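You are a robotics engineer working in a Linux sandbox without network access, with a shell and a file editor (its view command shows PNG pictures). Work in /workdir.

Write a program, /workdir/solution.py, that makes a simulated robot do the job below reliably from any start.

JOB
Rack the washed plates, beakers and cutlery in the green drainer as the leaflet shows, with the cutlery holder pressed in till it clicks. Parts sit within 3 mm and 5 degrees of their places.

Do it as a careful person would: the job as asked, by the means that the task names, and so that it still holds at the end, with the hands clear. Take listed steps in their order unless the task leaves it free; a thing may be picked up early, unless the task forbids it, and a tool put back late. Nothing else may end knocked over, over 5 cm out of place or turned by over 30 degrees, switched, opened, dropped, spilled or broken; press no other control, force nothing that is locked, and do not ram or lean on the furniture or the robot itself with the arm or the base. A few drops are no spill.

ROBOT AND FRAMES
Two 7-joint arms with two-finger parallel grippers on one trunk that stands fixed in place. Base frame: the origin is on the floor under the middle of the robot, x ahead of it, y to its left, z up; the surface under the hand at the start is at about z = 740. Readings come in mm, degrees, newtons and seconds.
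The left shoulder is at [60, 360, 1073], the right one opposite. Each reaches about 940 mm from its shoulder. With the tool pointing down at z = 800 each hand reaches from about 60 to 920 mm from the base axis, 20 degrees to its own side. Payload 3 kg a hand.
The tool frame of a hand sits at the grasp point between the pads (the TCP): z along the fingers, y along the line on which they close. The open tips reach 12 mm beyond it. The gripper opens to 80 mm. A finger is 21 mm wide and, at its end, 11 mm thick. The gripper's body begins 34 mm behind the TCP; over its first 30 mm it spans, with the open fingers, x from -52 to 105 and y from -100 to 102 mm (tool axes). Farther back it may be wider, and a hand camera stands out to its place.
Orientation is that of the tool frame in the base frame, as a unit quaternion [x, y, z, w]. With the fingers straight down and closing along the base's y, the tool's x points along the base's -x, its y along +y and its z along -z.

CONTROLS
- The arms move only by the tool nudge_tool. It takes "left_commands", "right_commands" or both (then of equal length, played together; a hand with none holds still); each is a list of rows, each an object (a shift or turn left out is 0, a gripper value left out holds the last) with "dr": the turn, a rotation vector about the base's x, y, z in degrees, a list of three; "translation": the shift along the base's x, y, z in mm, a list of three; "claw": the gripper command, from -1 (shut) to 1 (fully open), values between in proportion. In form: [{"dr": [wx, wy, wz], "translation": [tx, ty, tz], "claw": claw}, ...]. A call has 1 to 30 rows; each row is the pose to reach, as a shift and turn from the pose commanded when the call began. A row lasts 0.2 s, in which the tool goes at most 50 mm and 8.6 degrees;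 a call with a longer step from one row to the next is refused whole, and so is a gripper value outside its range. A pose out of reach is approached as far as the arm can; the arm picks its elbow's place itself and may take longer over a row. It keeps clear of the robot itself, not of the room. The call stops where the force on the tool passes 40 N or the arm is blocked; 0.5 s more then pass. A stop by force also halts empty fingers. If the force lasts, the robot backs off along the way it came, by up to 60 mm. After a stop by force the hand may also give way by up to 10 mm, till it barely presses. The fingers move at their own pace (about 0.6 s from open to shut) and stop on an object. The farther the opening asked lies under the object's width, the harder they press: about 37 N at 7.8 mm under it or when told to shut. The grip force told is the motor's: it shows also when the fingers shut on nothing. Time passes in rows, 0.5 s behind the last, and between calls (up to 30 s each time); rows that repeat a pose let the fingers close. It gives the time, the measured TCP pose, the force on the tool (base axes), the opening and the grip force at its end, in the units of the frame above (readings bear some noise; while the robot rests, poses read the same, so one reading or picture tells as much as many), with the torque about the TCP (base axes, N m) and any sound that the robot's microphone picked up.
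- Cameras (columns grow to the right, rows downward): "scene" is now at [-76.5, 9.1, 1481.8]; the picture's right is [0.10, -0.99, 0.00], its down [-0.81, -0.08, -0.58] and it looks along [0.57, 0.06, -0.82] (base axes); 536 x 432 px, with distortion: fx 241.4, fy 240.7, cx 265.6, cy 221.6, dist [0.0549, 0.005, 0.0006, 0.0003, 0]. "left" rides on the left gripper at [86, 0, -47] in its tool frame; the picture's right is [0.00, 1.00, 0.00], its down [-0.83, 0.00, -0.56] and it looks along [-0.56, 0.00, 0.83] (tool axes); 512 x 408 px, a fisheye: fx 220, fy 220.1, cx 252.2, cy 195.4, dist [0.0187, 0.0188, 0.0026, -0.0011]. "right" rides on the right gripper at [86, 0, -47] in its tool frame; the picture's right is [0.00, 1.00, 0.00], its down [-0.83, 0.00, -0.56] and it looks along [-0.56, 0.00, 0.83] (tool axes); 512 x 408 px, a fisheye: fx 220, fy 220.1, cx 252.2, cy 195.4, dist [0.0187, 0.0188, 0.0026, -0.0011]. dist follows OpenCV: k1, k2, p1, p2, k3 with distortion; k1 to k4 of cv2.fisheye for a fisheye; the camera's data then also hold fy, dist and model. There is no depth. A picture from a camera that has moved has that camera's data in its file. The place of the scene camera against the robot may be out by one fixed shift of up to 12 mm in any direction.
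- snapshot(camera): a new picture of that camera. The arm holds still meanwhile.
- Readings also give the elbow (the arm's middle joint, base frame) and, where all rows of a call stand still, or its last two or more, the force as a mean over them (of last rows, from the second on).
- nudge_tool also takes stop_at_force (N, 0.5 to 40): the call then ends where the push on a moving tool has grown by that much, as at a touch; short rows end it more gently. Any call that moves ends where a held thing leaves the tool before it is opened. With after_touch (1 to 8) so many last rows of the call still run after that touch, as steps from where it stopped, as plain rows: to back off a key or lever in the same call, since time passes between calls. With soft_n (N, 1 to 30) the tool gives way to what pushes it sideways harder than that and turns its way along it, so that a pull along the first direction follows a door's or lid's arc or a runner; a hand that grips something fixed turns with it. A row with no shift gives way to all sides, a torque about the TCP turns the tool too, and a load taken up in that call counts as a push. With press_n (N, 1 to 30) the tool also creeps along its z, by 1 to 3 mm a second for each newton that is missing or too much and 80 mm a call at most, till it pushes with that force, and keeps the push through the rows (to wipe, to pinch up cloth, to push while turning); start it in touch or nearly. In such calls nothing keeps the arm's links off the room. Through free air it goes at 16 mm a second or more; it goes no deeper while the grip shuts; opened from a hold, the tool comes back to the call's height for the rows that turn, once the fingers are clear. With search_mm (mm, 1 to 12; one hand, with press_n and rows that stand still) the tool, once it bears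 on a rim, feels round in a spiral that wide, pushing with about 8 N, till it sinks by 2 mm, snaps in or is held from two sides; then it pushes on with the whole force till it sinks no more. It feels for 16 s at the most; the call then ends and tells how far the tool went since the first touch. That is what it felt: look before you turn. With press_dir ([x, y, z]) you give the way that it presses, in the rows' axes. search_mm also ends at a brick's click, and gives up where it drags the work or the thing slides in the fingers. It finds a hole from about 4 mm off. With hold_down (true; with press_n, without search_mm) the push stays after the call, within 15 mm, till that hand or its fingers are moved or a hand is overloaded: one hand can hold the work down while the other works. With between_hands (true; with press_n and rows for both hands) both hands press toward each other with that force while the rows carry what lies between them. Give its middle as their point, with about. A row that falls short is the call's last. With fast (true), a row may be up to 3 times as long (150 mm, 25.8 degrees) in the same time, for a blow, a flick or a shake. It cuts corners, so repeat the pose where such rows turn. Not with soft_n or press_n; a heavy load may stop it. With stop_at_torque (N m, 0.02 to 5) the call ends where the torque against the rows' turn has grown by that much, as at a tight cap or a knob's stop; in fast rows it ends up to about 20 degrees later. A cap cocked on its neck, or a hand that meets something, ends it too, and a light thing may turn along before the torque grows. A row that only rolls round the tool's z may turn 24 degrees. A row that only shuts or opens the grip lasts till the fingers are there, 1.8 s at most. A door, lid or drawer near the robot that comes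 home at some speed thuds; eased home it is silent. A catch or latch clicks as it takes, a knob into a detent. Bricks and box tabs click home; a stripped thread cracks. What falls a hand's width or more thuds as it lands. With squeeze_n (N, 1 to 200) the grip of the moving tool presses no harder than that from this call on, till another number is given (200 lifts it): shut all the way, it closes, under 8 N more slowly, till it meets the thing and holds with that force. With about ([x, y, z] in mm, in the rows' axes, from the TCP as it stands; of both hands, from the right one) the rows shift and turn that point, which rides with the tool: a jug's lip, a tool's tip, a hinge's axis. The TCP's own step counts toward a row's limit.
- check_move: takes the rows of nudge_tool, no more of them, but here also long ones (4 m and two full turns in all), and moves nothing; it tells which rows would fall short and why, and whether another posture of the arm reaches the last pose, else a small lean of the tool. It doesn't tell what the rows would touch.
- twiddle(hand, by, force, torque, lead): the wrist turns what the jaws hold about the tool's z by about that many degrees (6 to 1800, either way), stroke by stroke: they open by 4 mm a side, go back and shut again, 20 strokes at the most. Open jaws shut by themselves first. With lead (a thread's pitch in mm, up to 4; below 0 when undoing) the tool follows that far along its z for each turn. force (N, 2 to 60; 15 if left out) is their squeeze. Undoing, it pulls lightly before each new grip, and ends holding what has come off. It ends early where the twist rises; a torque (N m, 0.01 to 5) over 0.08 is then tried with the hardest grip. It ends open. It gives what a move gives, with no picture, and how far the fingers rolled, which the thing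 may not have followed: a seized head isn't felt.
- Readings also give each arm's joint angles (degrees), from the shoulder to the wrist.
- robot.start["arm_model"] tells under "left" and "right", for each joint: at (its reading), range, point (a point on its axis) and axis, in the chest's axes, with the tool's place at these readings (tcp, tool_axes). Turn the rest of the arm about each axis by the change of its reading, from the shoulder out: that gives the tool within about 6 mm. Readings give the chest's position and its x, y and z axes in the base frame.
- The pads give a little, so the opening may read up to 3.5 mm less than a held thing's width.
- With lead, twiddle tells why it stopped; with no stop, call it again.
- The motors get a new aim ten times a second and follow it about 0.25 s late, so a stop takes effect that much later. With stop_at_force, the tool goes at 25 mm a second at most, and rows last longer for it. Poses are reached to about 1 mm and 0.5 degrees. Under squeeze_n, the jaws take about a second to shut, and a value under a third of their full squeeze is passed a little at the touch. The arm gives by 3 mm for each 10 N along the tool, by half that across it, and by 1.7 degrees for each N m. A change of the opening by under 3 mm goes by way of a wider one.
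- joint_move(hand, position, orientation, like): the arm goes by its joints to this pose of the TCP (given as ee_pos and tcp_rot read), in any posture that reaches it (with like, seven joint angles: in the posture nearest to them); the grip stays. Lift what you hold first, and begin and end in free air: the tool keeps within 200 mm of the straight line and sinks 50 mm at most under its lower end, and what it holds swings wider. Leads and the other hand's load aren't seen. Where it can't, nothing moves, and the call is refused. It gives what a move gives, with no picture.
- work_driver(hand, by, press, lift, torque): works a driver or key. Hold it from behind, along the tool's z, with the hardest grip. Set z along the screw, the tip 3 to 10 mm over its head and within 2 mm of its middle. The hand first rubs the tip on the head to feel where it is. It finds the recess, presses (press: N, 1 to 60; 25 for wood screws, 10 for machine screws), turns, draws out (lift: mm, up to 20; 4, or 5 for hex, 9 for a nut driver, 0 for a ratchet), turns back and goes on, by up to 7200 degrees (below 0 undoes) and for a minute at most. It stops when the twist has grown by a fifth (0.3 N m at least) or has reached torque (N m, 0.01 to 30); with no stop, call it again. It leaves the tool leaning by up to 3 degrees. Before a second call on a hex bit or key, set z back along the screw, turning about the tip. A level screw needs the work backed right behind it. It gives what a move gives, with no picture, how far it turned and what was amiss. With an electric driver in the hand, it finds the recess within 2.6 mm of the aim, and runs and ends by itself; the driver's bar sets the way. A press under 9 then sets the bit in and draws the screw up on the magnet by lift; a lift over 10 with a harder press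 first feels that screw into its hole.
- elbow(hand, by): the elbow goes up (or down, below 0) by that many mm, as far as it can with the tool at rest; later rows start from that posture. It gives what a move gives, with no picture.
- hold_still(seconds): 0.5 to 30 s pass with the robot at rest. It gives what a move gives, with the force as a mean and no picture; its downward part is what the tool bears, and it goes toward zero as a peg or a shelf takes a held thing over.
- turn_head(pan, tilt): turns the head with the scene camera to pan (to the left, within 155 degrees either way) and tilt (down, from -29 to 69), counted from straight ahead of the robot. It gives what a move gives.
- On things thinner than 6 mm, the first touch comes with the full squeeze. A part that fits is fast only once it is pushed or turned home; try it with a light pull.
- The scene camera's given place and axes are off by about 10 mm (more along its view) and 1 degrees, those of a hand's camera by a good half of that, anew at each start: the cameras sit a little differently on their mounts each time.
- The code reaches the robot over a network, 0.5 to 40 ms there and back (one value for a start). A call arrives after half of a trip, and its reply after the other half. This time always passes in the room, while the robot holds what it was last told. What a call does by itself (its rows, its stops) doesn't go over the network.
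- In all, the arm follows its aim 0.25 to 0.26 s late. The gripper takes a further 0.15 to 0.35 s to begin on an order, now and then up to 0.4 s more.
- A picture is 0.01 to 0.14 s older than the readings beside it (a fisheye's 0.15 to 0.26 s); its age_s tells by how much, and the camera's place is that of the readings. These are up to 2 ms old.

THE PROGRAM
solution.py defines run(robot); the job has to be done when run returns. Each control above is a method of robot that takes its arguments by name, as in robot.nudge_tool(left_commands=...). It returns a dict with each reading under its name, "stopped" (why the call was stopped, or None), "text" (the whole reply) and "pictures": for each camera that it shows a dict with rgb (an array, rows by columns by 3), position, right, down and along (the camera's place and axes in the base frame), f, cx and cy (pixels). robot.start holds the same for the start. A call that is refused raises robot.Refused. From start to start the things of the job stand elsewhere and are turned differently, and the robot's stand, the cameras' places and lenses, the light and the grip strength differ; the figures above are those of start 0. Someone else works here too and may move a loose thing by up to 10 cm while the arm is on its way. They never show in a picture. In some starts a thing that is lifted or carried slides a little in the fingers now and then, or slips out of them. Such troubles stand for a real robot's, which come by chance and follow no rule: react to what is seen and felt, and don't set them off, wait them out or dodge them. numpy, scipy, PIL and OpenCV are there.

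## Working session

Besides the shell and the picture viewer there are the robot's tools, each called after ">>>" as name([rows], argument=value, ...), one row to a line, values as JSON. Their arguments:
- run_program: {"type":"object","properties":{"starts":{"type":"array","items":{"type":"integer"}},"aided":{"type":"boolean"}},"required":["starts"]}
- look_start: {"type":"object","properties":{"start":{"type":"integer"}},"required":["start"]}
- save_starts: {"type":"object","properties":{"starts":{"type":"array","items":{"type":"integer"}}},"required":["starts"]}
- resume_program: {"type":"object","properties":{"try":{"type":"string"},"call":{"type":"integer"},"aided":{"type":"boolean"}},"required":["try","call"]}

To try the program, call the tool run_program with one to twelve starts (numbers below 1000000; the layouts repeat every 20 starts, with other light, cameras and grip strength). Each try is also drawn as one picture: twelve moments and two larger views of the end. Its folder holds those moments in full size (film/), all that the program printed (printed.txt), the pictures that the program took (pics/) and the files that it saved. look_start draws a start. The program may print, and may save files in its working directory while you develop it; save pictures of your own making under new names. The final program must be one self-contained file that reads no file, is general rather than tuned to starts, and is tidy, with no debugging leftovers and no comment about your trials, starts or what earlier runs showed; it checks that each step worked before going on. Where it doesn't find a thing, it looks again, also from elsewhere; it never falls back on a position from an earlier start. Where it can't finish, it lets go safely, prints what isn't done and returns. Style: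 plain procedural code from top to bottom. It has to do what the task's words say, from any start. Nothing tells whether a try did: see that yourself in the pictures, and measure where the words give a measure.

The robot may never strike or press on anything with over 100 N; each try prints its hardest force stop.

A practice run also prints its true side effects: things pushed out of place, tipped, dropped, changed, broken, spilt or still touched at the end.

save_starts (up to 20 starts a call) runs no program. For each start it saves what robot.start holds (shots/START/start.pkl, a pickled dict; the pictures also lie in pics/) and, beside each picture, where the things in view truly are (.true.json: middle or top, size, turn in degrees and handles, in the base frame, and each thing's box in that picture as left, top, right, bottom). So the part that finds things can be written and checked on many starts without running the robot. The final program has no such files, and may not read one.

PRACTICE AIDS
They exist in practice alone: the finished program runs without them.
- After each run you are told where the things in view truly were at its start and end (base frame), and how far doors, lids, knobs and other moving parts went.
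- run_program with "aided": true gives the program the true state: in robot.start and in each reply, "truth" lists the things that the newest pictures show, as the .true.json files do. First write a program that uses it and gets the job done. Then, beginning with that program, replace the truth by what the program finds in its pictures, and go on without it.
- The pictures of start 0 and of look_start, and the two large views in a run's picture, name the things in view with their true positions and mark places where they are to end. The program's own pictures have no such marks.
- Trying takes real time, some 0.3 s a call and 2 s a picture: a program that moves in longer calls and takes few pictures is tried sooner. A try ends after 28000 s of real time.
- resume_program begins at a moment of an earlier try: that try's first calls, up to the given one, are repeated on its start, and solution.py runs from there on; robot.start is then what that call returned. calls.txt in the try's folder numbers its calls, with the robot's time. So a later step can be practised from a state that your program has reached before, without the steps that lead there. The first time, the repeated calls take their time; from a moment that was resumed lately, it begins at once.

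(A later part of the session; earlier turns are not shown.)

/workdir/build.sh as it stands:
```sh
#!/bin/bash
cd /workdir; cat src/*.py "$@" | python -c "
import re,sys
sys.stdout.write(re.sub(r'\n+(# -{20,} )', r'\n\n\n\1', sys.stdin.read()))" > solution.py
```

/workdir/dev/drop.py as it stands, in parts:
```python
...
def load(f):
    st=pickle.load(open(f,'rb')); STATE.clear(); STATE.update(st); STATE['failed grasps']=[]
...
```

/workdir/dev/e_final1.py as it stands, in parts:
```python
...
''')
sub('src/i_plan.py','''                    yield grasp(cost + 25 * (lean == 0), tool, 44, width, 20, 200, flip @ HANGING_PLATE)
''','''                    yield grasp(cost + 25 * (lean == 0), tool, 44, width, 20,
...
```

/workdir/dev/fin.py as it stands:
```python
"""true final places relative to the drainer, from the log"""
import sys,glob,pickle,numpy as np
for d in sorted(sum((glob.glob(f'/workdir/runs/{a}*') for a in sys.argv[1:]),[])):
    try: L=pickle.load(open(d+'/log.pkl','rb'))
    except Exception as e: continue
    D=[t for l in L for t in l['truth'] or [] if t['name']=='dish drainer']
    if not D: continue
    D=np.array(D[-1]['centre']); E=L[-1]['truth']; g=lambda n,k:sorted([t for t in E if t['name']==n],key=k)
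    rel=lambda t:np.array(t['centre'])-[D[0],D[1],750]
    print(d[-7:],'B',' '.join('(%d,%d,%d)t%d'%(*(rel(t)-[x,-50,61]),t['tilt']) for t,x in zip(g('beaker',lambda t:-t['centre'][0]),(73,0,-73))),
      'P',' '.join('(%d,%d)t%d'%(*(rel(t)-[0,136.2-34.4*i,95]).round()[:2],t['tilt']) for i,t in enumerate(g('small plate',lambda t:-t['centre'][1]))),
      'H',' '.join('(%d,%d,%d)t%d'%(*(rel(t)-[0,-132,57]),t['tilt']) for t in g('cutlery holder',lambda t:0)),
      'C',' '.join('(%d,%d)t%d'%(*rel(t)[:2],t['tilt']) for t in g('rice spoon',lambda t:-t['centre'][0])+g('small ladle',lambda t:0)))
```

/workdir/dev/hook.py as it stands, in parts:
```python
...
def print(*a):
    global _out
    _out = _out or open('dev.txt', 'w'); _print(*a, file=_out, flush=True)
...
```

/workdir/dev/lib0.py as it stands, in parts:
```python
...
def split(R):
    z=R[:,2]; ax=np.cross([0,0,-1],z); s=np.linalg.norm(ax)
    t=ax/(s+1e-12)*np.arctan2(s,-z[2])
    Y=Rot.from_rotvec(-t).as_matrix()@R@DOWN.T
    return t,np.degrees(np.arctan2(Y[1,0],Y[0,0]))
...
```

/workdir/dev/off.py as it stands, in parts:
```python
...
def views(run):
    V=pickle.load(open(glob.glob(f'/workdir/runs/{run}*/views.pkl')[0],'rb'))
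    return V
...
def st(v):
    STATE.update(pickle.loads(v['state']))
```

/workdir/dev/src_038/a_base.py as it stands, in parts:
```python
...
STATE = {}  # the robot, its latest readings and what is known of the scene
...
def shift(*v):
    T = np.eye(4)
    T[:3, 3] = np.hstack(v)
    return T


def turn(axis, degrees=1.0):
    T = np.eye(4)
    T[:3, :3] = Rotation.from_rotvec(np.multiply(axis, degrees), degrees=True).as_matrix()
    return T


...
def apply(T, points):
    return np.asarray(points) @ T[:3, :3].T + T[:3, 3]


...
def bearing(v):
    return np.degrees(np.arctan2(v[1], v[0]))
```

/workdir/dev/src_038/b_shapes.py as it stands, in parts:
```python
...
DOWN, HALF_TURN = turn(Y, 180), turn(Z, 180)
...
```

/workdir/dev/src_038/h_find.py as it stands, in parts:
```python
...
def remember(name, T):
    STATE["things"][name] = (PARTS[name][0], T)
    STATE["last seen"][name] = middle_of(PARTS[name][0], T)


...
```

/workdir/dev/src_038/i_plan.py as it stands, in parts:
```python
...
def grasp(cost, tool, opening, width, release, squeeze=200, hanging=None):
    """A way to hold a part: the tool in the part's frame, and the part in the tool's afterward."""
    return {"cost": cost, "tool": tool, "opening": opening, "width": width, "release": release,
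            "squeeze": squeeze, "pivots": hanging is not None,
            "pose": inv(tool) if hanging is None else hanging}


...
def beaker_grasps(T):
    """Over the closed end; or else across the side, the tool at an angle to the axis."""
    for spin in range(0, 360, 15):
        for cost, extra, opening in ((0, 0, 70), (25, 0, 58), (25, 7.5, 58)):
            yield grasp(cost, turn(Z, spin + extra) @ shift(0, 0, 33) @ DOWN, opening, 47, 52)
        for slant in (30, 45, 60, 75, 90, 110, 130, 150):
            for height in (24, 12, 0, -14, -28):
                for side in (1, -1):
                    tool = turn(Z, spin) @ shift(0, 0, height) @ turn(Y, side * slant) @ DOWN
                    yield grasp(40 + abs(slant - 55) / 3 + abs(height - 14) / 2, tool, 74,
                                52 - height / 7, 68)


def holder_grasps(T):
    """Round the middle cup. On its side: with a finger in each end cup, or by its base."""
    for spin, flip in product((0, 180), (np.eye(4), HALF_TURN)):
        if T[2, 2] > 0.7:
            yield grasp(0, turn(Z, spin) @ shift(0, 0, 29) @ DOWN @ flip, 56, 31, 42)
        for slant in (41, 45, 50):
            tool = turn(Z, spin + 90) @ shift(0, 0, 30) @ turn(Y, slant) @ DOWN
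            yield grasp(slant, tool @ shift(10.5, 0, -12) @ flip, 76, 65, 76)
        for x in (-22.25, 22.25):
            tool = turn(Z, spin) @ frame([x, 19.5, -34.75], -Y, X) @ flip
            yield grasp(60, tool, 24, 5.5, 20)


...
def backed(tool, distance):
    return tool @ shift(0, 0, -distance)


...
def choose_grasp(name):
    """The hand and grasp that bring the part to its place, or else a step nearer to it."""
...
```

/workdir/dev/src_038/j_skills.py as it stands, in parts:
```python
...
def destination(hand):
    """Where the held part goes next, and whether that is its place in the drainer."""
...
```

```bash
cd /workdir; cp -r src dev/src_039; cat dev/ed.py; python - <<'E'
exec(open('dev/ed.py').read())
p='src/i_plan.py'; s=open(p).read()
old=s[s.index("        for slant in (30, 45, 60, 75, 90, 110, 130, 150):"):s.index("def holder_grasps")]
new='''        for slant, height, side, back in product(
                (30, 45, 60, 75, 90, 110, 130, 150), (24, 12, 0, -14, -28), (1, -1), (0, 6)):
            tool = turn(Z, spin) @ shift(0, 0, height) @ turn(Y, side * slant) @ DOWN
            yield grasp(40 + abs(slant - 55) / 3 + abs(height - 14) / 2 + 5 * back,
                        backed(tool, back), 74, 52 - height / 7, 68)


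'''
open(p,'w').write(s.replace(old,new))
E
./build.sh dev/hook.py; sed -n 28,40p src/i_plan.py; cat dev/off.py; ls dev/v/fail_beaker*; cat dev/mkresume.py; nproc
```

```text
def sub(p,a,b):
    p='/workdir/'+p; s=open(p).read(); assert s.count(a)==1,(p,a,s.count(a)); open(p,'w').write(s.replace(a,b))
def fn(p,name,new):
    """replace top-level function"""
    import re
    p='/workdir/'+p; s=open(p).read(); a=s.index(f'\ndef {name}(')+1
    m=re.search(r'\n\n\n(?=\S)|\n*\Z',s[a:]); b=a+m.start()
    if not new.strip(): s=s[:a]+s[a+m.end():]
    else: s=s[:a]+new.strip('\n')+s[b:]
    open(p,'w').write(s)
def beaker_grasps(T):
    """Over the closed end; or else across the side, the tool at an angle to the axis."""
    for spin in range(0, 360, 15):
        for cost, extra, opening in ((0, 0, 70), (25, 0, 58), (25, 7.5, 58)):
            yield grasp(cost, turn(Z, spin + extra) @ shift(0, 0, 33) @ DOWN, opening, 47, 52)
        for slant, height, side, back in product(
                (30, 45, 60, 75, 90, 110, 130, 150), (24, 12, 0, -14, -28), (1, -1), (0, 6)):
            tool = turn(Z, spin) @ shift(0, 0, height) @ turn(Y, side * slant) @ DOWN
            yield grasp(40 + abs(slant - 55) / 3 + abs(height - 14) / 2 + 5 * back,
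                        backed(tool, back), 74, 52 - height / 7, 68)


def holder_grasps(T):
"""offline access to the program"""
import glob, pickle, json, sys, time
exec(''.join(open(f).read() for f in sorted(glob.glob('/workdir/src/*.py'))))
np.set_printoptions(precision=2,suppress=True,linewidth=170)
def reset(D=(455,25,750)):
    STATE.clear(); STATE.update(readings={'chest position':[0,0,1073]},mounts={h:CAMERA_MOUNT for h in SIDE},gains={},drainer=shift(D),things={},held={h:None for h in SIDE})
def old(run):
    out=[]
    for s in pickle.load(open(f'/workdir/runs/{run}/shots.pkl','rb')):
        s['camera']=h=s['cam']
        if h in SIDE:
            T=shift(s['rd'][h+'_ee_pos']); T[:3,:3]=Rotation.from_quat(s['rd'][h+'_tcp_rot']).as_matrix(); s['tool']=T; s['opening']=s['rd'][h+'_grip_width']
        out.append(s)
    return out
def save(im,name='s'): cv2.imwrite(f'/workdir/dev/v/{name}.png',np.ascontiguousarray(im[:,:,::-1]))
def tile(ims, cols):
    ims=list(ims)
    while len(ims)%cols: ims.append(np.zeros_like(ims[0]))
    return np.vstack([np.hstack(ims[i:i+cols]) for i in range(0,len(ims),cols)])
reset()
def views(run):
    V=pickle.load(open(glob.glob(f'/workdir/runs/{run}*/views.pkl')[0],'rb'))
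    return V
def restore(v):
    STATE.update(mounts=dict(v['mounts']),drainer=v['drainer'],gains=dict(v['gains']),things=dict(v['things']),held=dict(v['held']))
def label(im,t,sc=1):
    im=cv2.resize(im,(int(512*sc),int(408*sc)),interpolation=cv2.INTER_CUBIC if sc>1 else cv2.INTER_AREA); cv2.putText(im,t,(4,14),0,.45,(255,255,0),1); return im
def setup(run):
    V=views(run); reset(); STATE['drainer']=spot_drainer(V[1],V[1]['tool'][:2,3]); ok=calibrate(V[1:8]); balance_white(V[1]); balance_white(V[5]); balance_white(V[0])
    print(run,ok,STATE['drainer'][:3,3],round(bearing(STATE['drainer'][:3,0]),2),[difference(CAMERA_MOUNT,STATE['mounts'][h]).round(1) for h in SIDE]); return V
def draw(v,kind,T,im=None,sc=1,col=(255,0,0)):
    im=cv2.resize(v['rgb'],None,fx=sc,fy=sc,interpolation=cv2.INTER_CUBIC) if im is None else im
    for P in HULLS[kind] if kind not in CUTLERY else []:
        px=(project(v,apply(T,P))+.5)*sc-.5; cv2.polylines(im,[np.int32(cv2.convexHull(np.float32(px))*16)],True,col,1,cv2.LINE_AA,4)
    if kind in CUTLERY:
        for p in (project(v,cutlery_edges(kind,T,camera_pose(v)[:3,3])[0])+.5)*sc-.5: cv2.circle(im,tuple(np.int32(p*16)),12,col,-1,cv2.LINE_AA,4)
    return im
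TN={'plate':'small plate','beaker':'beaker','holder':'cutlery holder','spoon':'rice spoon','ladle':'small ladle'}
def tr(v,kind,p):
    t=[t for t in v['truth'] if t['name']==TN[kind]]
    return min(t,key=lambda t:np.linalg.norm(t['centre']-p)) if t else dict(centre=np.zeros(3),tilt=0,yaw=0)
def world(s):
    """STATE from the truth of layout s (orientation of tilted things guessed)"""
    T={}
    for c in ('scene','left','right'):
        for t in json.load(open(f'/workdir/shots/{s}/pics/000_{c}.true.json'))['things']: T[(t['name'],tuple(t['centre']))]=t
    g=lambda n:[t for t in T.values() if t['name']==n]
    reset(g('dish drainer')[0]['centre'][:2]+[750]); STATE.update(racked=set()); STATE['last seen']={}
    for h in SIDE:
        STATE['failed grasps']=[]; STATE['things'][h+' pedestal']=('pedestal',shift(shoulder(h))); STATE['readings'][h+'_joint angles']=REST; P=links(h,REST)[1]; STATE['readings'][h+'_ee_pos']=P[:3,3]; STATE['readings'][h+'_tcp_rot']=Rotation.from_matrix(P[:3,:3]).as_quat()
    STATE['things']['drainer']=('drainer',STATE['drainer']); L=g('drainer leaflet')[0]
    STATE['things']['leaflet']=('leaflet',shift(L['centre'][:2],740)@turn(Z,L['yaw']+90)@shift(-96.5,0,0))
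    return g
def st(v):
    STATE.update(pickle.loads(v['state']))
dev/v/fail_beaker_1_18.pkl
dev/v/fail_beaker_1_19.pkl
dev/v/fail_beaker_1_20.pkl
dev/v/fail_beaker_1_22.pkl
dev/v/fail_beaker_1_30.pkl
dev/v/fail_beaker_1_40.pkl
dev/v/fail_beaker_1_42.pkl
dev/v/fail_beaker_1_49.pkl
dev/v/fail_beaker_1_51.pkl
dev/v/fail_beaker_1_7.pkl
dev/v/fail_beaker_2_12.pkl
dev/v/fail_beaker_2_16.pkl
dev/v/fail_beaker_2_23.pkl
dev/v/fail_beaker_2_29.pkl
dev/v/fail_beaker_2_32.pkl
dev/v/fail_beaker_2_41.pkl
dev/v/fail_beaker_2_42.pkl
dev/v/fail_beaker_2_5.pkl
dev/v/fail_beaker_2_53.pkl
dev/v/fail_beaker_2_58.pkl
"""python dev/mkresume.py RUN CALL [last part name] -> builds solution.py resuming from state_CALL.pkl"""
import sys, glob, base64, zlib, pickle, subprocess
d=glob.glob(f'/workdir/runs/{sys.argv[1]}*')[0]; n=int(sys.argv[2])
st=pickle.load(open(f'{d}/state_{n}.pkl','rb'))
open('/workdir/dev/resume.py','w').write(f'''
import base64, zlib
STOP = {sys.argv[3] if len(sys.argv)>3 else None!r}
def survey():
    st = pickle.loads(zlib.decompress(base64.b64decode({base64.b64encode(zlib.compress(pickle.dumps(st)))!r})))
    rd = st.pop('readings'); rd.update(STATE['readings']); STATE.update(st); STATE['readings'] = rd; LOG.extend([None] * {n})
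_rack2 = rack
def rack(name):
    if STOP in STATE['racked']: return False
    return name in STATE['racked'] or _rack2(name)
''')
subprocess.run(['/workdir/build.sh','dev/hook.py','dev/resume.py'])
print('resume', d.split('/')[-1], n, sorted(st['racked']))
2
```

```bash
cd /workdir; ls runs/039_start199; cat runs/039_start199/printed.txt | cut -c1-220 | tail -60; cat dev/hook.py
```

```text
calls.txt
dev.txt
end.pkl
film
film.png
log.pkl
pics
printed.txt
solution.py
state_105.pkl
state_116.pkl
state_158.pkl
state_210.pkl
state_238.pkl
state_257.pkl
state_270.pkl
state_308.pkl
state_340.pkl
state_345.pkl
state_350.pkl
state_37.pkl
state_370.pkl
state_414.pkl
state_450.pkl
state_488.pkl
state_527.pkl
state_555.pkl
state_71.pkl
views.pkl
real 1296 cpu 79 racked 10


# ---- dev hook
import pickle, sys, time as _time
VIEWS = []; TRUTH = {}; LOG = []
_call, _snap, _run, _rack, _mih, _cg, _letgo, _survey = call, snap, run, rack, measure_in_hand, choose_grasp, let_go, survey
_print = print; _out = None
def print(*a):
    global _out
    _out = _out or open('dev.txt', 'w'); _print(*a, file=_out, flush=True)
np.set_printoptions(precision=1, suppress=True, linewidth=170)
TN={'plate':'small plate','beaker':'beaker','holder':'cutlery holder','spoon':'rice spoon','ladle':'small ladle'}
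def truth_of(kind, p):
    t=[t for t in TRUTH.get('now') or [] if t['name']==TN[kind]]
    return min(t,key=lambda t:np.linalg.norm(t['centre']-p)) if t else None
_T0 = _time.time(); WALL = 2300
class Late(Exception): pass
def call(control, **a):
    if _time.time() - _T0 > WALL: raise Late()
    try: r = _call(control, **a)
    except RuntimeError as e:
        if control == 'joint_move': print('   xx refused', len(LOG), a['hand'], reading(a['hand'], 'joint angles').round(), np.round(a['like']), bool(STATE['held'][a['hand']]))
        raise
    if r.get('truth') is not None: TRUTH['now'] = r['truth']
    if control=='check_move':
        if 'every row is in reach' not in r['text']: print('   ?? check', len(LOG)+1, r['text'][:150].replace('\n',' '))
    known=('stops so far','clock','left_','right_','chest','head','left joints allow','right joints allow','taken')
    for l in r['text'].split('\n'):
        if l.strip() and not l.startswith(known) and 'as much as was asked' not in l and control not in ('elbow','check_move'): print('   >>', len(LOG)+1, control, l.replace('stopped in ','').split('(the readings')[0].split('; the commanded')[0][:110])
    f = sys._getframe(1); names=[]
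    while f and f.f_code.co_name != 'run': names.append(f.f_code.co_name); f = f.f_back
    R = STATE['readings']
    LOG.append(dict(control=control, where='<'.join(names), tag=TRUTH.get('tag'), held={h: v and dict(v) for h, v in STATE['held'].items()}, truth=TRUTH.get('now'), rd={k: v for k, v in R.items() if k not in ('pictures', 'truth', 'arm_model')}))
    return r
def snap(camera):
    v = _snap(camera)
    f = sys._getframe(1); tag = f.f_code.co_name + '<' + f.f_back.f_code.co_name
    VIEWS.append(dict(v, tag=TRUTH.get('tag', '') + ' ' + tag, call=len(LOG), truth=TRUTH.get('now'), mounts=dict(STATE['mounts']), drainer=STATE['drainer'], gains=dict(STATE['gains']), things=dict(STATE['things']), held={h: v and dict(v) for h, v in STATE['held'].items()}, clock=STATE['readings']['clock'], state=pickle.dumps({k: v for k, v in STATE.items() if k not in ('robot', 'readings')})))
    return v
def survey():
    _survey(); D = STATE['drainer']
    print('drainer', D[:3, 3], round(bearing(D[:3, 0]), 2), [difference(CAMERA_MOUNT, STATE['mounts'][h])[:3] for h in SIDE], 'leaflet', STATE['things']['leaflet'][1][:2, 3]); return True
def rack(name):
    TRUTH['tag'] = name; print(f"== {name} call {len(LOG)} t {STATE['readings']['clock']:.0f}")
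    pickle.dump(dict({k: v for k, v in STATE.items() if k != 'robot'}, readings={k: v for k, v in STATE['readings'].items() if k not in ('pictures', 'truth', 'arm_model')}), open(f'state_{len(LOG)}.pkl', 'wb'))
    return _rack(name)
def choose_grasp(name):
    t0 = _time.time(); hand, way = _cg(name); kind, T = STATE['things'][name]; tool = T @ way['tool']
    print(f"   grasp {hand} at {middle_of(kind, T)} tilt {angle(T[:3, 2], Z):.0f}/{bearing(T[:3, 2]):.0f} q {best_posture(hand, tool)[0].round()} cost {way['cost']:.0f} comfort {comfort(hand, tool):.0f} {_time.time() - t0:.1f}s")
    return hand, way
def measure_in_hand(hand):
    hold = STATE['held'][hand]; old = hold['pose']; kind = PARTS[hold['name']][0]; _mih(hand); T = tool_pose(hand) @ hold['pose']; t = truth_of(kind, middle_of(kind, T))
    print(f"   hand: shift {hold['pose'][:3, 3] - old[:3, 3]} turn {angle(old[:3, 2], hold['pose'][:3, 2]):.1f} w {reading(hand, 'grip_width')}", t and f"err {middle_of(kind, T) - t['centre']} tilt {angle(T[:3, 2], Z):.1f}/{t['tilt']}" or '')
def run(robot):
    t0 = _time.time()
    try:
        _run(robot)
        if TRUTH.get('now') is not None:
            TRUTH['tag'] = 'end'; snap('scene'); pickle.dump(TRUTH['now'], open('end.pkl', 'wb'))
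    finally:
        pickle.dump(VIEWS, open('views.pkl', 'wb')); pickle.dump(LOG, open('log.pkl', 'wb')); _print('real', round(_time.time() - t0), 'cpu', round(process_time()), 'racked', len(STATE['racked']))
_sip = shows_in_place
def shows_in_place(name, view):
    ok = _sip(name, view)
    if not ok: print('   -- not shown in place:', name, len(VIEWS) - 1)
    return ok
_review = review
def review():
    TRUTH['tag'] = 'review'; _review()
_refit = refit
def refit(name, T, views, held=False):
    P, s = _refit(name, T, views, held); kind = PARTS[name][0]
    if held and kind in CUTLERY:
        t = truth_of(kind, T[:3,3]+70*T[:3,2]); print(f"   bowl {s:.2f} {apply(inv(T), bowl_of(kind, P))[:2]} tilt {angle(T[:3, 2], Z):.1f}/{t and t['tilt']}")
    return P, s
```

```bash
cd /workdir; cut -c1-200 runs/039_start199/dev.txt | sed -n 1,200p | grep -n -A14 "purple" | head -70; cat > dev/drop3.py <<'E'
import os; os.environ['OMP_NUM_THREADS']=os.environ['OPENBLAS_NUM_THREADS']='1'
exec(open('/workdir/dev/off.py').read())
np.set_printoptions(precision=0,suppress=True,linewidth=200)
for p in sorted(glob.glob('/workdir/dev/v/fail_beaker_*.pkl'))[int(sys.argv[1])::2]:
    f,name,T=pickle.load(open(p,'rb')); st=pickle.load(open(f,'rb')); STATE.clear(); STATE.update(st); STATE['failed grasps']=[]
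    remember(name,T); t0=time.time(); out=[]
    try:
        for _ in range(4):
            hand,way=choose_grasp(name); del STATE['things'][name]; STATE['held'][hand]=dict(way,name=name); P,racks=destination(hand); STATE['held'][hand]=None
            out.append(f"{hand[0]}{way['cost']:.0f}"); remember(name,P)
            if racks: break
        else: out.append('LOOP')
    except RuntimeError as e: out.append('FAIL')
    print(p[-10:-4],apply(inv(STATE['drainer']),T[:3,3]),round(bearing(T[:3,2])),apply(inv(STATE['things']['leaflet'][1]),T[:3,3])[:2],out,f'{time.time()-t0:.0f}s',flush=True)
E
(timeout 500 python dev/drop3.py 0 > /tmp/d0.txt 2>&1 &) ; timeout 500 python dev/drop3.py 1 > /tmp/d1.txt 2>&1; sleep 20; cat /tmp/d0.txt /tmp/d1.txt
```

```text
18:== purple beaker call 210 t 310
19-   grasp right at [ 641.6 -342.5  765.8] tilt 94/12 q [ 3. 56.  1. 76. -6. 82. -6.] cost 47 comfort 58 3.5s
20-   hand: shift [-0.   0.8  1.4] turn 1.6 w 48.8 err [-0.4  0.1 -1. ] tilt 1.7/1
21:== purple beaker call 238 t 364
22-   grasp right at [ 522.1 -252.6  792.3] tilt 0/-159 q [ 14.  15.  -1. 142.   1.  22. -42.] cost 0 comfort 149 0.5s
23-   >> 256 joint_move heard: thud
24-   >> 256 joint_move stopped (right hand): the held thing left the tool
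25:purple beaker: it slipped out of the fingers
26:== purple beaker call 257 t 388
27:purple beaker: there is no way to take it
28-== yellow beaker call 270 t 410
29-   grasp left at [582.9  78.  792.3] tilt 0/-173 q [ 27.  29.   1. 118.  -1.  33. -21.] cost 0 comfort 148 0.6s
30-   hand: shift [ 0.3 -1.3  0.3] turn 1.2 w 47.3 err [-0.1  0.6  0.8] tilt 0.9/1
31-== orange beaker call 308 t 468
32-   grasp right at [ 464.5 -436.6  782.4] tilt 0/101 q [-11.  10.  -0. 154.  -0.  16. -39.] cost 0 comfort 111 0.5s
33-   hand: shift [-0.   0.4 -0.1] turn 0.6 w 47.3 err [-0.7 -0.2  0.8] tilt 0.4/1
34:== purple beaker call 340 t 512
35:purple beaker: there is no way to take it
36:== purple beaker call 345 t 524
37:purple beaker: there is no way to take it
38:== purple beaker call 350 t 534
39:purple beaker: there is no way to take it
40-   -- not shown in place: yellow beaker 48
41-   -- not shown in place: pink plate 49
42-   -- not shown in place: blue plate 49
43-   -- not shown in place: blue plate 49
44-   -- not shown in place: first lime plate 50
45-   -- not shown in place: first lime plate 50
46-== cutlery holder call 370 t 563
47-   grasp right at [ 461.1 -304.5  788.6] tilt 0/-154 q [ 10.   9.  -2. 155.   1.  16. -87.] cost 0 comfort 104 0.1s
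48-   hand: shift [-0.8  0.4  0.3] turn 1.2 w 31.1 err [ 0.5 -0.1  1.2] tilt 0.9/1
49-   >> 396 nudge_tool heard: snap
50-   -- not shown in place: yellow beaker 54
51-   -- not shown in place: pink plate 55
52-   -- not shown in place: second lime plate 55
53-   -- not shown in place: second lime plate 55
--
85:Not done: purple beaker
r_1_18 [   9. -108.   46.] 172 [-215. -208.] ['FAIL'] 28s
r_1_20 [ 330. -197.   16.] 17 [ 125. -280.] ['FAIL'] 6s
r_1_30 [ 211. -204.   16.] 111 [ -48. -195.] ['FAIL'] 11s
r_1_42 [  65. -202.   26.] -175 [-196. -184.] ['FAIL'] 12s
r_1_51 [ 254. -117.   16.] 169 [  -7. -251.] ['r77', 'r0'] 7s
r_2_12 [  63. -196.   26.] 174 [-198. -178.] ['FAIL'] 11s
r_2_23 [ 302. -224.   16.] 162 [  32. -294.] ['l77', 'r0'] 10s
r_2_32 [ 262. -378.   16.] -42 [  61. -463.] ['r82', 'r0'] 12s
r_2_42 [278. -12.  16.] -172 [ 69. -97.] ['FAIL'] 13s
r_2_53 [-10. -97.  46.] 155 [-218. -189.] ['r98', 'r57', 'r0'] 46s
r_1_19 [ 200. -310.   16.] -95 [  -7. -374.] ['r77', 'r0'] 9s
r_1_22 [330. -46.  16.] 158 [ 125. -129.] ['FAIL'] 10s
r_1_40 [ 209. -222.   16.] -107 [   4. -308.] ['r87', 'r0'] 9s
r_1_49 [ -25. -462.   16.] 127 [-298. -443.] ['r82', 'r0'] 9s
er_1_7 [ 312. -156.   16.] -171 [ 107. -274.] ['FAIL'] 9s
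r_2_16 [  62. -131.   46.] 3 [-142. -245.] ['r73', 'r0'] 17s
r_2_29 [ 274. -253.   16.] 150 [   9. -248.] ['r116', 'r78', 'r0'] 33s
r_2_41 [  15. -116.   46.] 30 [-233. -213.] ['FAIL'] 33s
er_2_5 [  -5. -112.   46.] 13 [-260.  -93.] ['r96', 'r52', 'r0'] 40s
r_2_58 [ 274. -188.   16.] -175 [  22. -244.] ['r82', 'r0'] 6s
```

```bash
cd /workdir; sed -i 's/LOG.extend(\[None\] \* {n})$/LOG.extend([None] * {n}); return True/' dev/mkresume.py; python dev/mkresume.py 039_start199 257 "orange beaker"; tail -9 solution.py | cut -c1-200; sed -n 250,262p runs/039_start199/calls.txt | cut -c1-150
```

```text
resume 039_start199 257 ['blue plate', 'first lime plate', 'pink plate', 'second lime plate']
import base64, zlib
STOP = 'orange beaker'
def survey():
    st = pickle.loads(zlib.decompress(base64.b64decode(b'eJzNWAlU1NYaRgRBNndxN5ZWRHA6w45YE8WKiuJWF9QRZ8mQgcxkzGSEQa1sgmjaIkat0FZxe8VdpLUuNeNaUWtpK1brVqtFHy0dpGq1z+q72ViFQ8957xzDySS59/v/+93v/v9dSHNa26m
    rd = st.pop('readings'); rd.update(STATE['readings']); STATE.update(st); STATE['readings'] = rd; LOG.extend([None] * 257); return True
_rack2 = rack
def rack(name):
    if STOP in STATE['racked']: return False
    return name in STATE['racked'] or _rack2(name)
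250 377.4 s nudge_tool
251 379.4 s nudge_tool
252 380.9 s nudge_tool
253 382.5 s nudge_tool
254 384.4 s nudge_tool
255 385.5 s joint_move
256 387.6 s joint_move
257 388.3 s nudge_tool
258 390.9 s joint_move
259 391.8 s nudge_tool
260 393.4 s nudge_tool
261 393.4 s snapshot
262 395.9 s joint_move
```

>>> resume_program(try="039_start199", call=257, aided=true)

```text
start 199: the program ran to its end; ended at 920 s after 392 calls; force stops 0; side effects: none; picture: runs/040_start199/film.png
truly, at the start (base frame, mm): small plate middle [270.0, 330.0, 763.0], turned -148.0 degrees; small plate middle [537.0, 562.0, 763.0], turned 114.0 degrees; small plate middle [523.0, 305.0, 763.0], turned -82.0 degrees; small plate middle [281.0, 539.0, 763.0], turned -95.0 degrees; beaker middle [465.0, -437.0, 781.0], turned -61.0 degrees; beaker middle [641.0, -342.0, 765.0], turned 120.0 degrees; beaker middle [583.0, 78.0, 791.0], turned -90.0 degrees; rice spoon middle [390.0, -255.0, 755.0], turned 26.0 degrees; rice spoon middle [333.0, -255.0, 755.0], turned 26.0 degrees; small ladle middle [270.0, -273.0, 761.0], turned 101.0 degrees; cutlery holder middle [461.0, -305.0, 788.0], turned 4.0 degrees; drainer leaflet middle [749.0, 27.0, 873.0], turned -87.0 degrees; long draining board middle [405.0, 90.0, 754.0], turned -90.0 degrees; dish drainer middle [405.0, 25.0, 794.0], turned -90.0 degrees
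truly, at the end (base frame, mm): small plate middle [405.0, 60.0, 845.0], turned -159.0 degrees; small plate middle [405.0, 94.0, 846.0], turned 175.0 degrees; small plate middle [405.0, 162.0, 846.0], turned -1.0 degrees; small plate middle [407.0, 26.0, 838.0], turned -21.0 degrees; beaker middle [333.0, -24.0, 811.0], turned 3.0 degrees; beaker middle [615.0, -19.0, 766.0], turned -12.0 degrees; beaker middle [477.0, -26.0, 811.0], turned -141.0 degrees; rice spoon middle [390.0, -255.0, 755.0], turned 27.0 degrees; rice spoon middle [333.0, -255.0, 755.0], turned 27.0 degrees; small ladle middle [270.0, -272.0, 761.0], turned 100.0 degrees; cutlery holder middle [461.0, -305.0, 788.0], turned 4.0 degrees
real 644 cpu 46 racked 3
```

```bash
cd /workdir; cut -c1-220 runs/040_start199/dev.txt
```

```text
   -- not shown in place: pink plate 0
   -- not shown in place: pink plate 1
   -- not shown in place: pink plate 2
pink plate: it is no longer in its place
   -- not shown in place: second lime plate 2
   -- not shown in place: second lime plate 2
   -- not shown in place: second lime plate 2
   -- not shown in place: second lime plate 3
   -- not shown in place: second lime plate 4
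   -- not shown in place: blue plate 5
   -- not shown in place: blue plate 5
   -- not shown in place: blue plate 5
   -- not shown in place: blue plate 5
   -- not shown in place: blue plate 5
   -- not shown in place: blue plate 5
   -- not shown in place: blue plate 6
   -- not shown in place: blue plate 7
   -- not shown in place: blue plate 8
blue plate: it is no longer in its place
== blue plate call 288 t 419
   -- not shown in place: blue plate 9
   -- not shown in place: blue plate 10
   -- not shown in place: blue plate 11
blue plate: there is no way to take it
== blue plate call 309 t 445
blue plate: there is no way to take it
== blue plate call 312 t 447
blue plate: there is no way to take it
== blue plate call 315 t 451
blue plate: there is no way to take it
== pink plate call 326 t 468
   grasp right at [405.6  27.4 839.9] tilt 73/-91 q [ 38.  23.   2. 114.  25.  63.  36.] cost 0 comfort 148 0.2s
pink plate: the hand met something
== pink plate call 343 t 493
   grasp right at [405.4  27.5 839.8] tilt 73/-90 q [ 54.   8.  -4. 142. -22.  20.  66.] cost 0 comfort 138 0.1s
pink plate: the hand met something
== pink plate call 357 t 509
   grasp right at [405.6  27.4 839.4] tilt 72/-91 q [30. 41.  1. 94. 36. 91. 39.] cost 0 comfort 111 0.2s
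pink plate: the hand met something
== pink plate call 374 t 530
   grasp right at [405.8  27.3 839.8] tilt 73/-91 q [  42.   11.    7.  134.    2.   33. -132.] cost 15 comfort 146 0.2s
pink plate: the hand met something
== pink plate call 389 t 549
   grasp right at [405.1  27.3 839.6] tilt 73/-91 q [  70.   10.   -9.  146. -114.   42.  -33.] cost 15 comfort 90 0.1s
pink plate: it is no longer where it was
== pink plate call 401 t 567
   grasp right at [406.   27.4 839.3] tilt 72/-91 q [  31.   41.    1.   93.   36.   91. -141.] cost 15 comfort 110 0.1s
pink plate: the hand met something
== pink plate call 418 t 591
   grasp right at [405.5  27.2 839.9] tilt 73/-91 q [ 42.  11.   7. 134.   2.  33.  48.] cost 0 comfort 146 0.1s
pink plate: the hand met something
== pink plate call 435 t 612
   grasp right at [405.4  27.9 839.8] tilt 73/-91 q [  37.   23.    3.  114.   24.   63. -144.] cost 15 comfort 146 0.1s
pink plate: the hand met something
== pink plate call 451 t 634
   grasp right at [405.5  27.5 839.5] tilt 72/-91 q [ 70.   8. -20. 143. -65.  16. 102.] cost 0 comfort 33 0.3s
pink plate: the hand met something
== pink plate call 466 t 654
   grasp left at [405.7  27.7 839.9] tilt 73/-91 q [ 41.  20.  -4. 117.  13.  70.  18.] cost 0 comfort 145 0.2s
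pink plate: the hand met something
== pink plate call 484 t 682
   grasp right at [404.2  27.6 839.7] tilt 73/-91 q [ 35.  31.   1. 104.  31.  78.  36.] cost 0 comfort 147 0.3s
pink plate: the hand met something
   -- not shown in place: second lime plate 42
   -- not shown in place: second lime plate 43
   -- not shown in place: second lime plate 44
second lime plate: it is no longer in its place
== second lime plate call 515 t 726
   -- not shown in place: second lime plate 45
   -- not shown in place: second lime plate 46
   -- not shown in place: second lime plate 47
second lime plate: there is no way to take it
== second lime plate call 527 t 736
second lime plate: there is no way to take it
== second lime plate call 530 t 739
second lime plate: there is no way to take it
== second lime plate call 533 t 742
second lime plate: there is no way to take it
== purple beaker call 539 t 749
purple beaker: there is no way to take it
== yellow beaker call 549 t 780
   grasp left at [582.6  78.3 792.2] tilt 0/-141 q [ 30.  29.  -1. 118.   1.  33. -12.] cost 0 comfort 148 0.8s
   hand: shift [-0.5 -0.3  0.4] turn 0.7 w 46.2 err [0.3 0.5 0.2] tilt 0.8/1
== orange beaker call 589 t 839
   grasp right at [ 464.6 -436.7  782.3] tilt 0/164 q [-11.  10.   0. 154.  -0.  16. -36.] cost 0 comfort 111 0.6s
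   hand: shift [0.4 0.7 0.4] turn 0.9 w 46.9 err [-0.4 -0.4  1. ] tilt 0.9/0
   -- not shown in place: first lime plate 62
   -- not shown in place: first lime plate 64
Not done: blue plate, second lime plate, pink plate, purple beaker, cutlery holder, far spoon, near spoon, ladle
```

View /workdir/runs/040_start199/film.png

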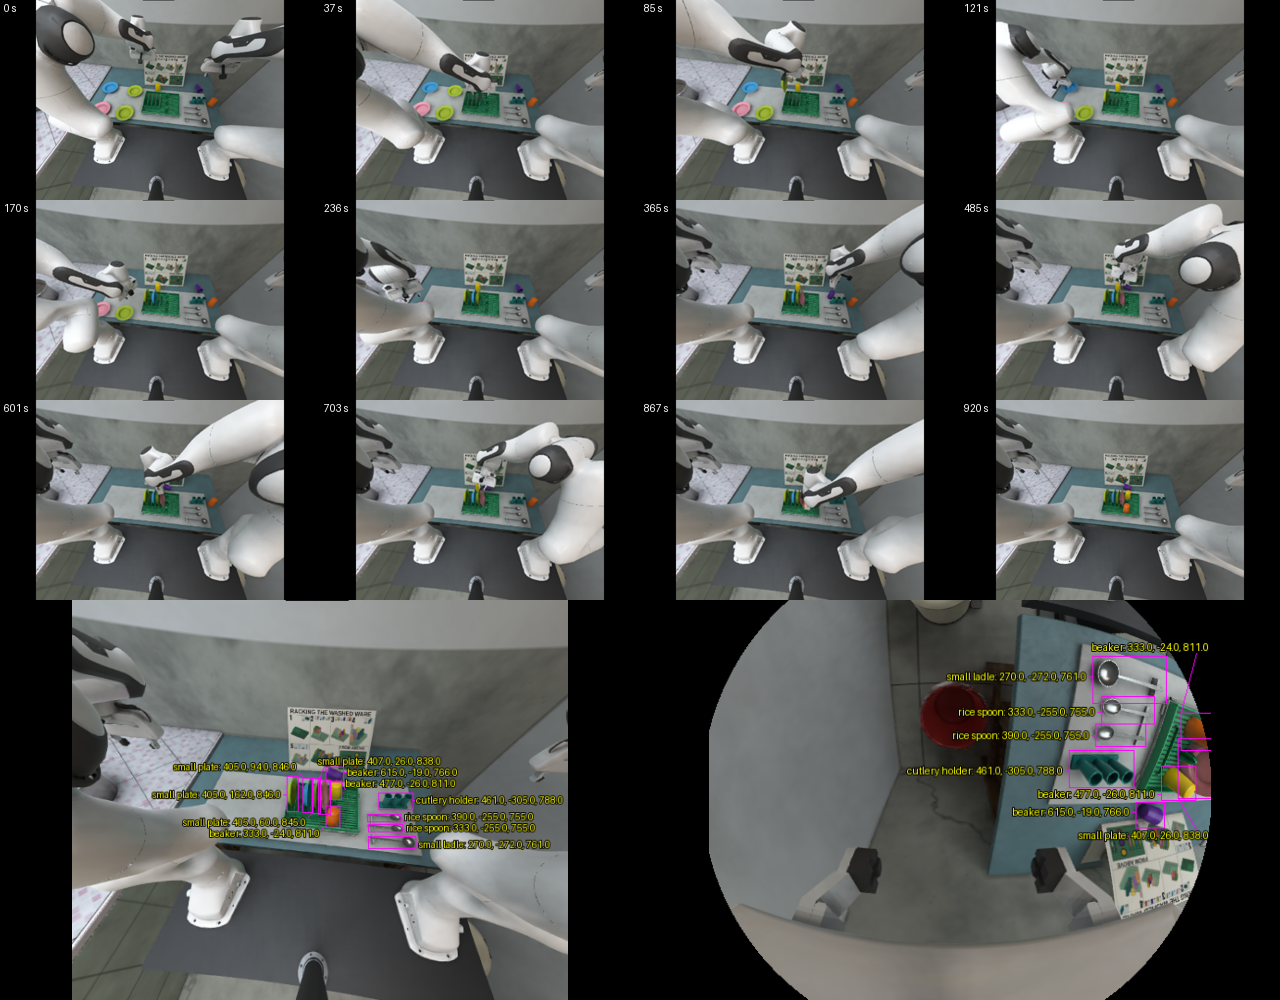

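```bash
cd /workdir; python dev/fin.py 039_start199 2>&1 | head -30; python - <<'E'
import pickle,numpy as np
np.set_printoptions(precision=1,suppress=True,linewidth=170)
for r in ('039_start199','040_start199'):
    print(r)
    for t in pickle.load(open(f'/workdir/runs/{r}/end.pkl','rb')):
        if t['name'] in('small plate','beaker'): print('  ',t['name'],t['centre'],t.get('tilt'))
E
sed -n 1,17p runs/039_start199/dev.txt | cut -c1-200; diff <(head -257 runs/039_start199/calls.txt) <(head -257 runs/040_start199/calls.txt) | head -20; ls runs/040_start199/film runs/039_start199/film
```

```text
tart199 B (139,-2,-46)t94 (72,-2,0)t0 (0,1,0)t0 P (0,0)t86 (0,0)t86 (0,1)t86 (0,1)t86 H (0,-1,1)t1 C (43,-149)t10 (-45,-149)t14 (-2,-159)t14
039_start199
   small plate [405.0, 93.0, 846.0] 86
   small plate [405.0, 127.0, 844.0] 86
   small plate [405.0, 161.0, 846.0] 86
   small plate [405.0, 59.0, 846.0] 86
   beaker [332.0, -24.0, 811.0] 0
   beaker [617.0, -27.0, 765.0] 94
   beaker [477.0, -27.0, 811.0] 0
040_start199
   small plate [405.0, 60.0, 845.0] 86
   small plate [405.0, 94.0, 846.0] 86
   small plate [405.0, 162.0, 846.0] 86
   small plate [407.0, 26.0, 838.0] 73
   beaker [333.0, -24.0, 811.0] 0
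   beaker [615.0, -19.0, 766.0] 94
   beaker [477.0, -26.0, 811.0] 0
drainer [404.8  24.8 751.3] -0.62 [array([ 3.9,  1.7, -3.4]), array([  1.5,   0.4, -10.2])] leaflet [654.   15.9]
== first lime plate call 37 t 51
   grasp left at [522.7 304.9 763.3] tilt 1/-82 q [  2.  30.   0. 126.   8.  33. -66.] cost 0 comfort 149 0.3s
   hand: shift [-1.4  1.9  2.9] turn 2.7 w 3.8 err [ 0.8  0.  -0.8] tilt 91.5/90
== blue plate call 71 t 104
   grasp left at [536.4 561.4 762.7] tilt 1/154 q [-32.  34.   2. 119.  11.  34. -54.] cost 0 comfort 146 0.2s
   hand: shift [-1.6 -0.6  2. ] turn 1.4 w 4.4 err [ 2.2  1.  -2.1] tilt 88.8/88
== second lime plate call 105 t 155
   grasp left at [269.5 329.9 763. ] tilt 1/-68 q [  16.   14.   13.  169.   61.   -4. -150.] cost 25 comfort 24 0.3s
   ?? check 114 left hand would fall short: row 1, 2, 3, 4, 5, 6, 7, 8 (row 1: the arm would meet the robot's body; short by 23.0 mm and 0.0 degrees; another posture 
second lime plate: the left arm cannot go on from there
== second lime plate call 116 t 172
   grasp left at [269.7 330.  762.6] tilt 2/-130 q [ 28.  10. -17. 170.  50.  11. -96.] cost 0 comfort 22 0.3s
   hand: shift [0.2 5.4 2.2] turn 5.6 w 2.5 err [2.5 0.  1.8] tilt 94.5/93
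== pink plate call 158 t 236
   grasp left at [280.8 538.8 763.2] tilt 1/1 q [-38.  15.  -1. 157.   2.  19. -87.] cost 0 comfort 92 0.4s
   hand: shift [0.7 0.2 1.7] turn 1.2 w 4.3 err [-0.7  0.2 -1.3] tilt 89.9/89
33,257c33,257
< 33 46.3 s joint_move
< 34 47.2 s nudge_tool
< 35 49.6 s joint_move
< 36 51.0 s nudge_tool
< 37 51.0 s snapshot
< 38 53.3 s joint_move
< 39 56.1 s joint_move
< 40 57.8 s nudge_tool
< 41 59.7 s joint_move
< 42 60.6 s nudge_tool
< 43 60.6 s snapshot
< 44 62.5 s nudge_tool
< 45 65.0 s joint_move
< 46 68.1 s nudge_tool
< 47 68.1 s check_move
< 48 68.1 s snapshot
< 49 70.1 s nudge_tool
< 50 72.1 s nudge_tool
< 51 74.2 s nudge_tool
runs/039_start199/film:
00_0s.png
01_31s.png
02_81s.png
03_115s.png
04_162s.png
05_252s.png
06_354s.png
07_522s.png
08_610s.png
09_714s.png
10_884s.png
11_944s.png

runs/040_start199/film:
00_0s.png
01_37s.png
02_85s.png
03_121s.png
04_170s.png
05_236s.png
06_365s.png
07_485s.png
08_601s.png
09_703s.png
10_867s.png
11_920s.png
```

```bash
cd /workdir; paste <(sed -n 28,45p runs/039_start199/calls.txt) <(sed -n 28,45p runs/040_start199/calls.txt); echo; paste <(sed -n 60,125p runs/039_start199/calls.txt) <(sed -n 60,125p runs/040_start199/calls.txt) | awk 'NR%4==0'; head -3 runs/040_start199/calls.txt; paste <(sed -n 250,260p runs/039_start199/calls.txt) <(sed -n 250,260p runs/040_start199/calls.txt)
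```

```text
28 36.5 s snapshot	28 36.5 s snapshot
29 39.6 s joint_move	29 39.6 s joint_move
30 40.5 s nudge_tool	30 40.5 s nudge_tool
31 40.5 s snapshot	31 40.5 s snapshot
32 44.4 s joint_move	32 44.4 s joint_move
33 46.3 s joint_move	33 46.4 s joint_move
34 47.2 s nudge_tool	34 47.4 s nudge_tool
35 49.6 s joint_move	35 49.7 s joint_move
36 51.0 s nudge_tool	36 51.1 s nudge_tool
37 51.0 s snapshot	37 51.1 s snapshot
38 53.3 s joint_move	38 53.6 s joint_move
39 56.1 s joint_move	39 55.7 s joint_move
40 57.8 s nudge_tool	40 56.6 s nudge_tool
41 59.7 s joint_move	41 58.6 s joint_move
42 60.6 s nudge_tool	42 59.5 s nudge_tool
43 60.6 s snapshot	43 59.5 s snapshot
44 62.5 s nudge_tool	44 61.4 s nudge_tool
45 65.0 s joint_move	45 63.9 s joint_move

63 91.2 s nudge_tool	63 90.1 s nudge_tool
67 100.2 s nudge_tool	67 99.0 s nudge_tool
71 104.4 s snapshot	71 103.0 s snapshot
75 109.8 s nudge_tool	75 108.3 s nudge_tool
79 115.4 s snapshot	79 113.8 s snapshot
83 122.3 s nudge_tool	83 120.8 s nudge_tool
87 130.3 s joint_move	87 128.7 s joint_move
91 135.2 s check_move	91 133.6 s check_move
95 139.4 s nudge_tool	95 137.8 s nudge_tool
99 147.1 s nudge_tool	99 144.4 s nudge_tool
103 153.3 s nudge_tool	103 150.6 s nudge_tool
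107 157.2 s nudge_tool	107 154.7 s nudge_tool
111 163.6 s joint_move	111 161.1 s joint_move
115 170.3 s nudge_tool	115 167.9 s nudge_tool
119 178.3 s joint_move	119 175.9 s joint_move
123 182.1 s nudge_tool	123 179.7 s nudge_tool
1 2.9 s joint_move
2 4.6 s nudge_tool
3 6.5 s joint_move
250 377.4 s nudge_tool	250 373.2 s nudge_tool
251 379.4 s nudge_tool	251 375.2 s nudge_tool
252 380.9 s nudge_tool	252 376.7 s nudge_tool
253 382.5 s nudge_tool	253 378.4 s nudge_tool
254 384.4 s nudge_tool	254 380.3 s nudge_tool
255 385.5 s joint_move	255 381.3 s joint_move
256 387.6 s joint_move	256 383.4 s joint_move
257 388.3 s nudge_tool	257 384.1 s nudge_tool
258 390.9 s joint_move	258 386.2 s joint_move
259 391.8 s nudge_tool	259 388.3 s joint_move
260 393.4 s nudge_tool	260 389.2 s nudge_tool
```

```bash
cd /workdir; cat > dev/cmp.py <<'E'
import os; os.environ['OMP_NUM_THREADS']=os.environ['OPENBLAS_NUM_THREADS']='1'
exec(open('/workdir/dev/off.py').read())
np.set_printoptions(precision=0,suppress=True,linewidth=200)
seen=set()
for f in sorted(glob.glob('/workdir/runs/03[4579]_*/views.pkl'),reverse=True):
    s=int(f.split('start')[1].split('/')[0])%20
    if s in seen or s%2!=int(sys.argv[1]): continue
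    seen.add(s); done=set()
    for v in pickle.load(open(f,'rb')):
        if 'beaker' not in v['tag'] or 'approach' not in v['tag'].split(' ')[-1] or 'state' not in v: continue
        name=' '.join(v['tag'].split(' ')[:2]); st=pickle.loads(v['state'])
        if name in done or name not in st['things'] or abs(st['things'][name][1][2,2])>.9: continue
        done.add(name); STATE.clear(); STATE.update(st); STATE['readings']={'chest position':[0,0,1073]}; STATE['failed grasps']=[]
        t0=time.time()
        try: hand,way=choose_grasp(name); T=STATE['things'][name][1]; back=np.hypot(*way['tool'][:2,3])
        except RuntimeError: print(s,name,'FAIL'); continue
        print(s,name,T[:3,3],hand,round(way['cost']),'back',round(back,1),f'{time.time()-t0:.0f}s',flush=True)
print(sorted(seen))
E
(timeout 500 python dev/cmp.py 0 > /tmp/d0.txt 2>&1 &) ; timeout 500 python dev/cmp.py 1 > /tmp/d1.txt 2>&1; sleep 25; cat /tmp/d0.txt /tmp/d1.txt
```

```text
2 orange beaker [ 455. -410.  768.] right 47 back 0.0 7s
[0, 2, 4, 8, 10, 12, 14, 16]
19 purple beaker [ 642. -343.  766.] right 47 back 0.0 5s
17 yellow beaker [ 733. -154.  768.] right 84 back 5.8 6s
5 orange beaker [675. -87. 777.] right 53 back 0.0 20s
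[1, 3, 5, 7, 9, 13, 15, 17, 19]
```

```bash
cd /workdir; ./build.sh dev/hook.py; grep -h -A3 "== yellow" runs/03*_start{17,37,57,97,117,137,157,177,197,217,237}/dev.txt 2>/dev/null | cut -c1-160 | head -30
```

```text
== yellow beaker call 200 t 292
yellow beaker: there is no way to take it
== yellow beaker call 208 t 307
   grasp right at [ 733.3 -153.9  766.6] tilt 94/-3 q [12. 54.  3. 83. 19. 44.  3.] cost 53 comfort 77 9.6s
   hand: shift [ 0.  -0.1 -0.7] turn 0.9 w 49.6 err [ 0.2 -0.2  2. ] tilt 93.3/93
== yellow beaker call 238 t 358
   grasp right at [ 748.8 -182.9  766.8] tilt 95/-166 q [ 15.  46.  -0. 107.   0.   8.   0.] cost 52 comfort 107 0.9s
   hand: shift [-0.3  0.1 -0.1] turn 0.0 w 48.6 err [-0.2 -2.2 -0.7] tilt 0.5/1
== purple beaker call 273 t 408
--
== yellow beaker call 439 t 626
   grasp right at [580.2 -23.2 811.3] tilt 0/169 q [  35.   30.   -2.  112.    1.   38. -105.] cost 0 comfort 147 0.6s
   hand: shift [ 0.3  0.1 -0.2] turn 1.1 w 47.3 err [0.2 0.4 0.2] tilt 1.2/0
   -- not shown in place: pink plate 73
--
== yellow beaker call 295 t 414
yellow beaker: there is no way to take it
== yellow beaker call 300 t 424
yellow beaker: there is no way to take it
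== yellow beaker call 305 t 436
yellow beaker: there is no way to take it
== orange beaker call 311 t 449
   grasp right at [704.8 -36.2 787.4] tilt 16/-0 q [25. 62. -1. 56.  8. 77. 24.] cost 0 comfort 15 0.7s
--
== yellow beaker call 342 t 492
   grasp right at [ 732.7 -153.6  765.2] tilt 93/-3 q [17. 55. -1. 79.  2. 49. 18.] cost 53 comfort 67 9.2s
   hand: shift [ 0.5  1.3 -2.3] turn 0.8 w 50.4 err [ 0.6 -0.4  2.6] tilt 93.5/94
== yellow beaker call 370 t 550
   grasp right at [ 744.4 -172.2  766.9] tilt 95/-166 q [ 15.  46.   0. 107.  -2.   7.   3.] cost 52 comfort 105 6.0s
   hand: shift [ 0.1 -0.5 -0.8] turn 0.6 w 49.0 err [-0.4 -0.9 -0.3] tilt 0.9/1
```

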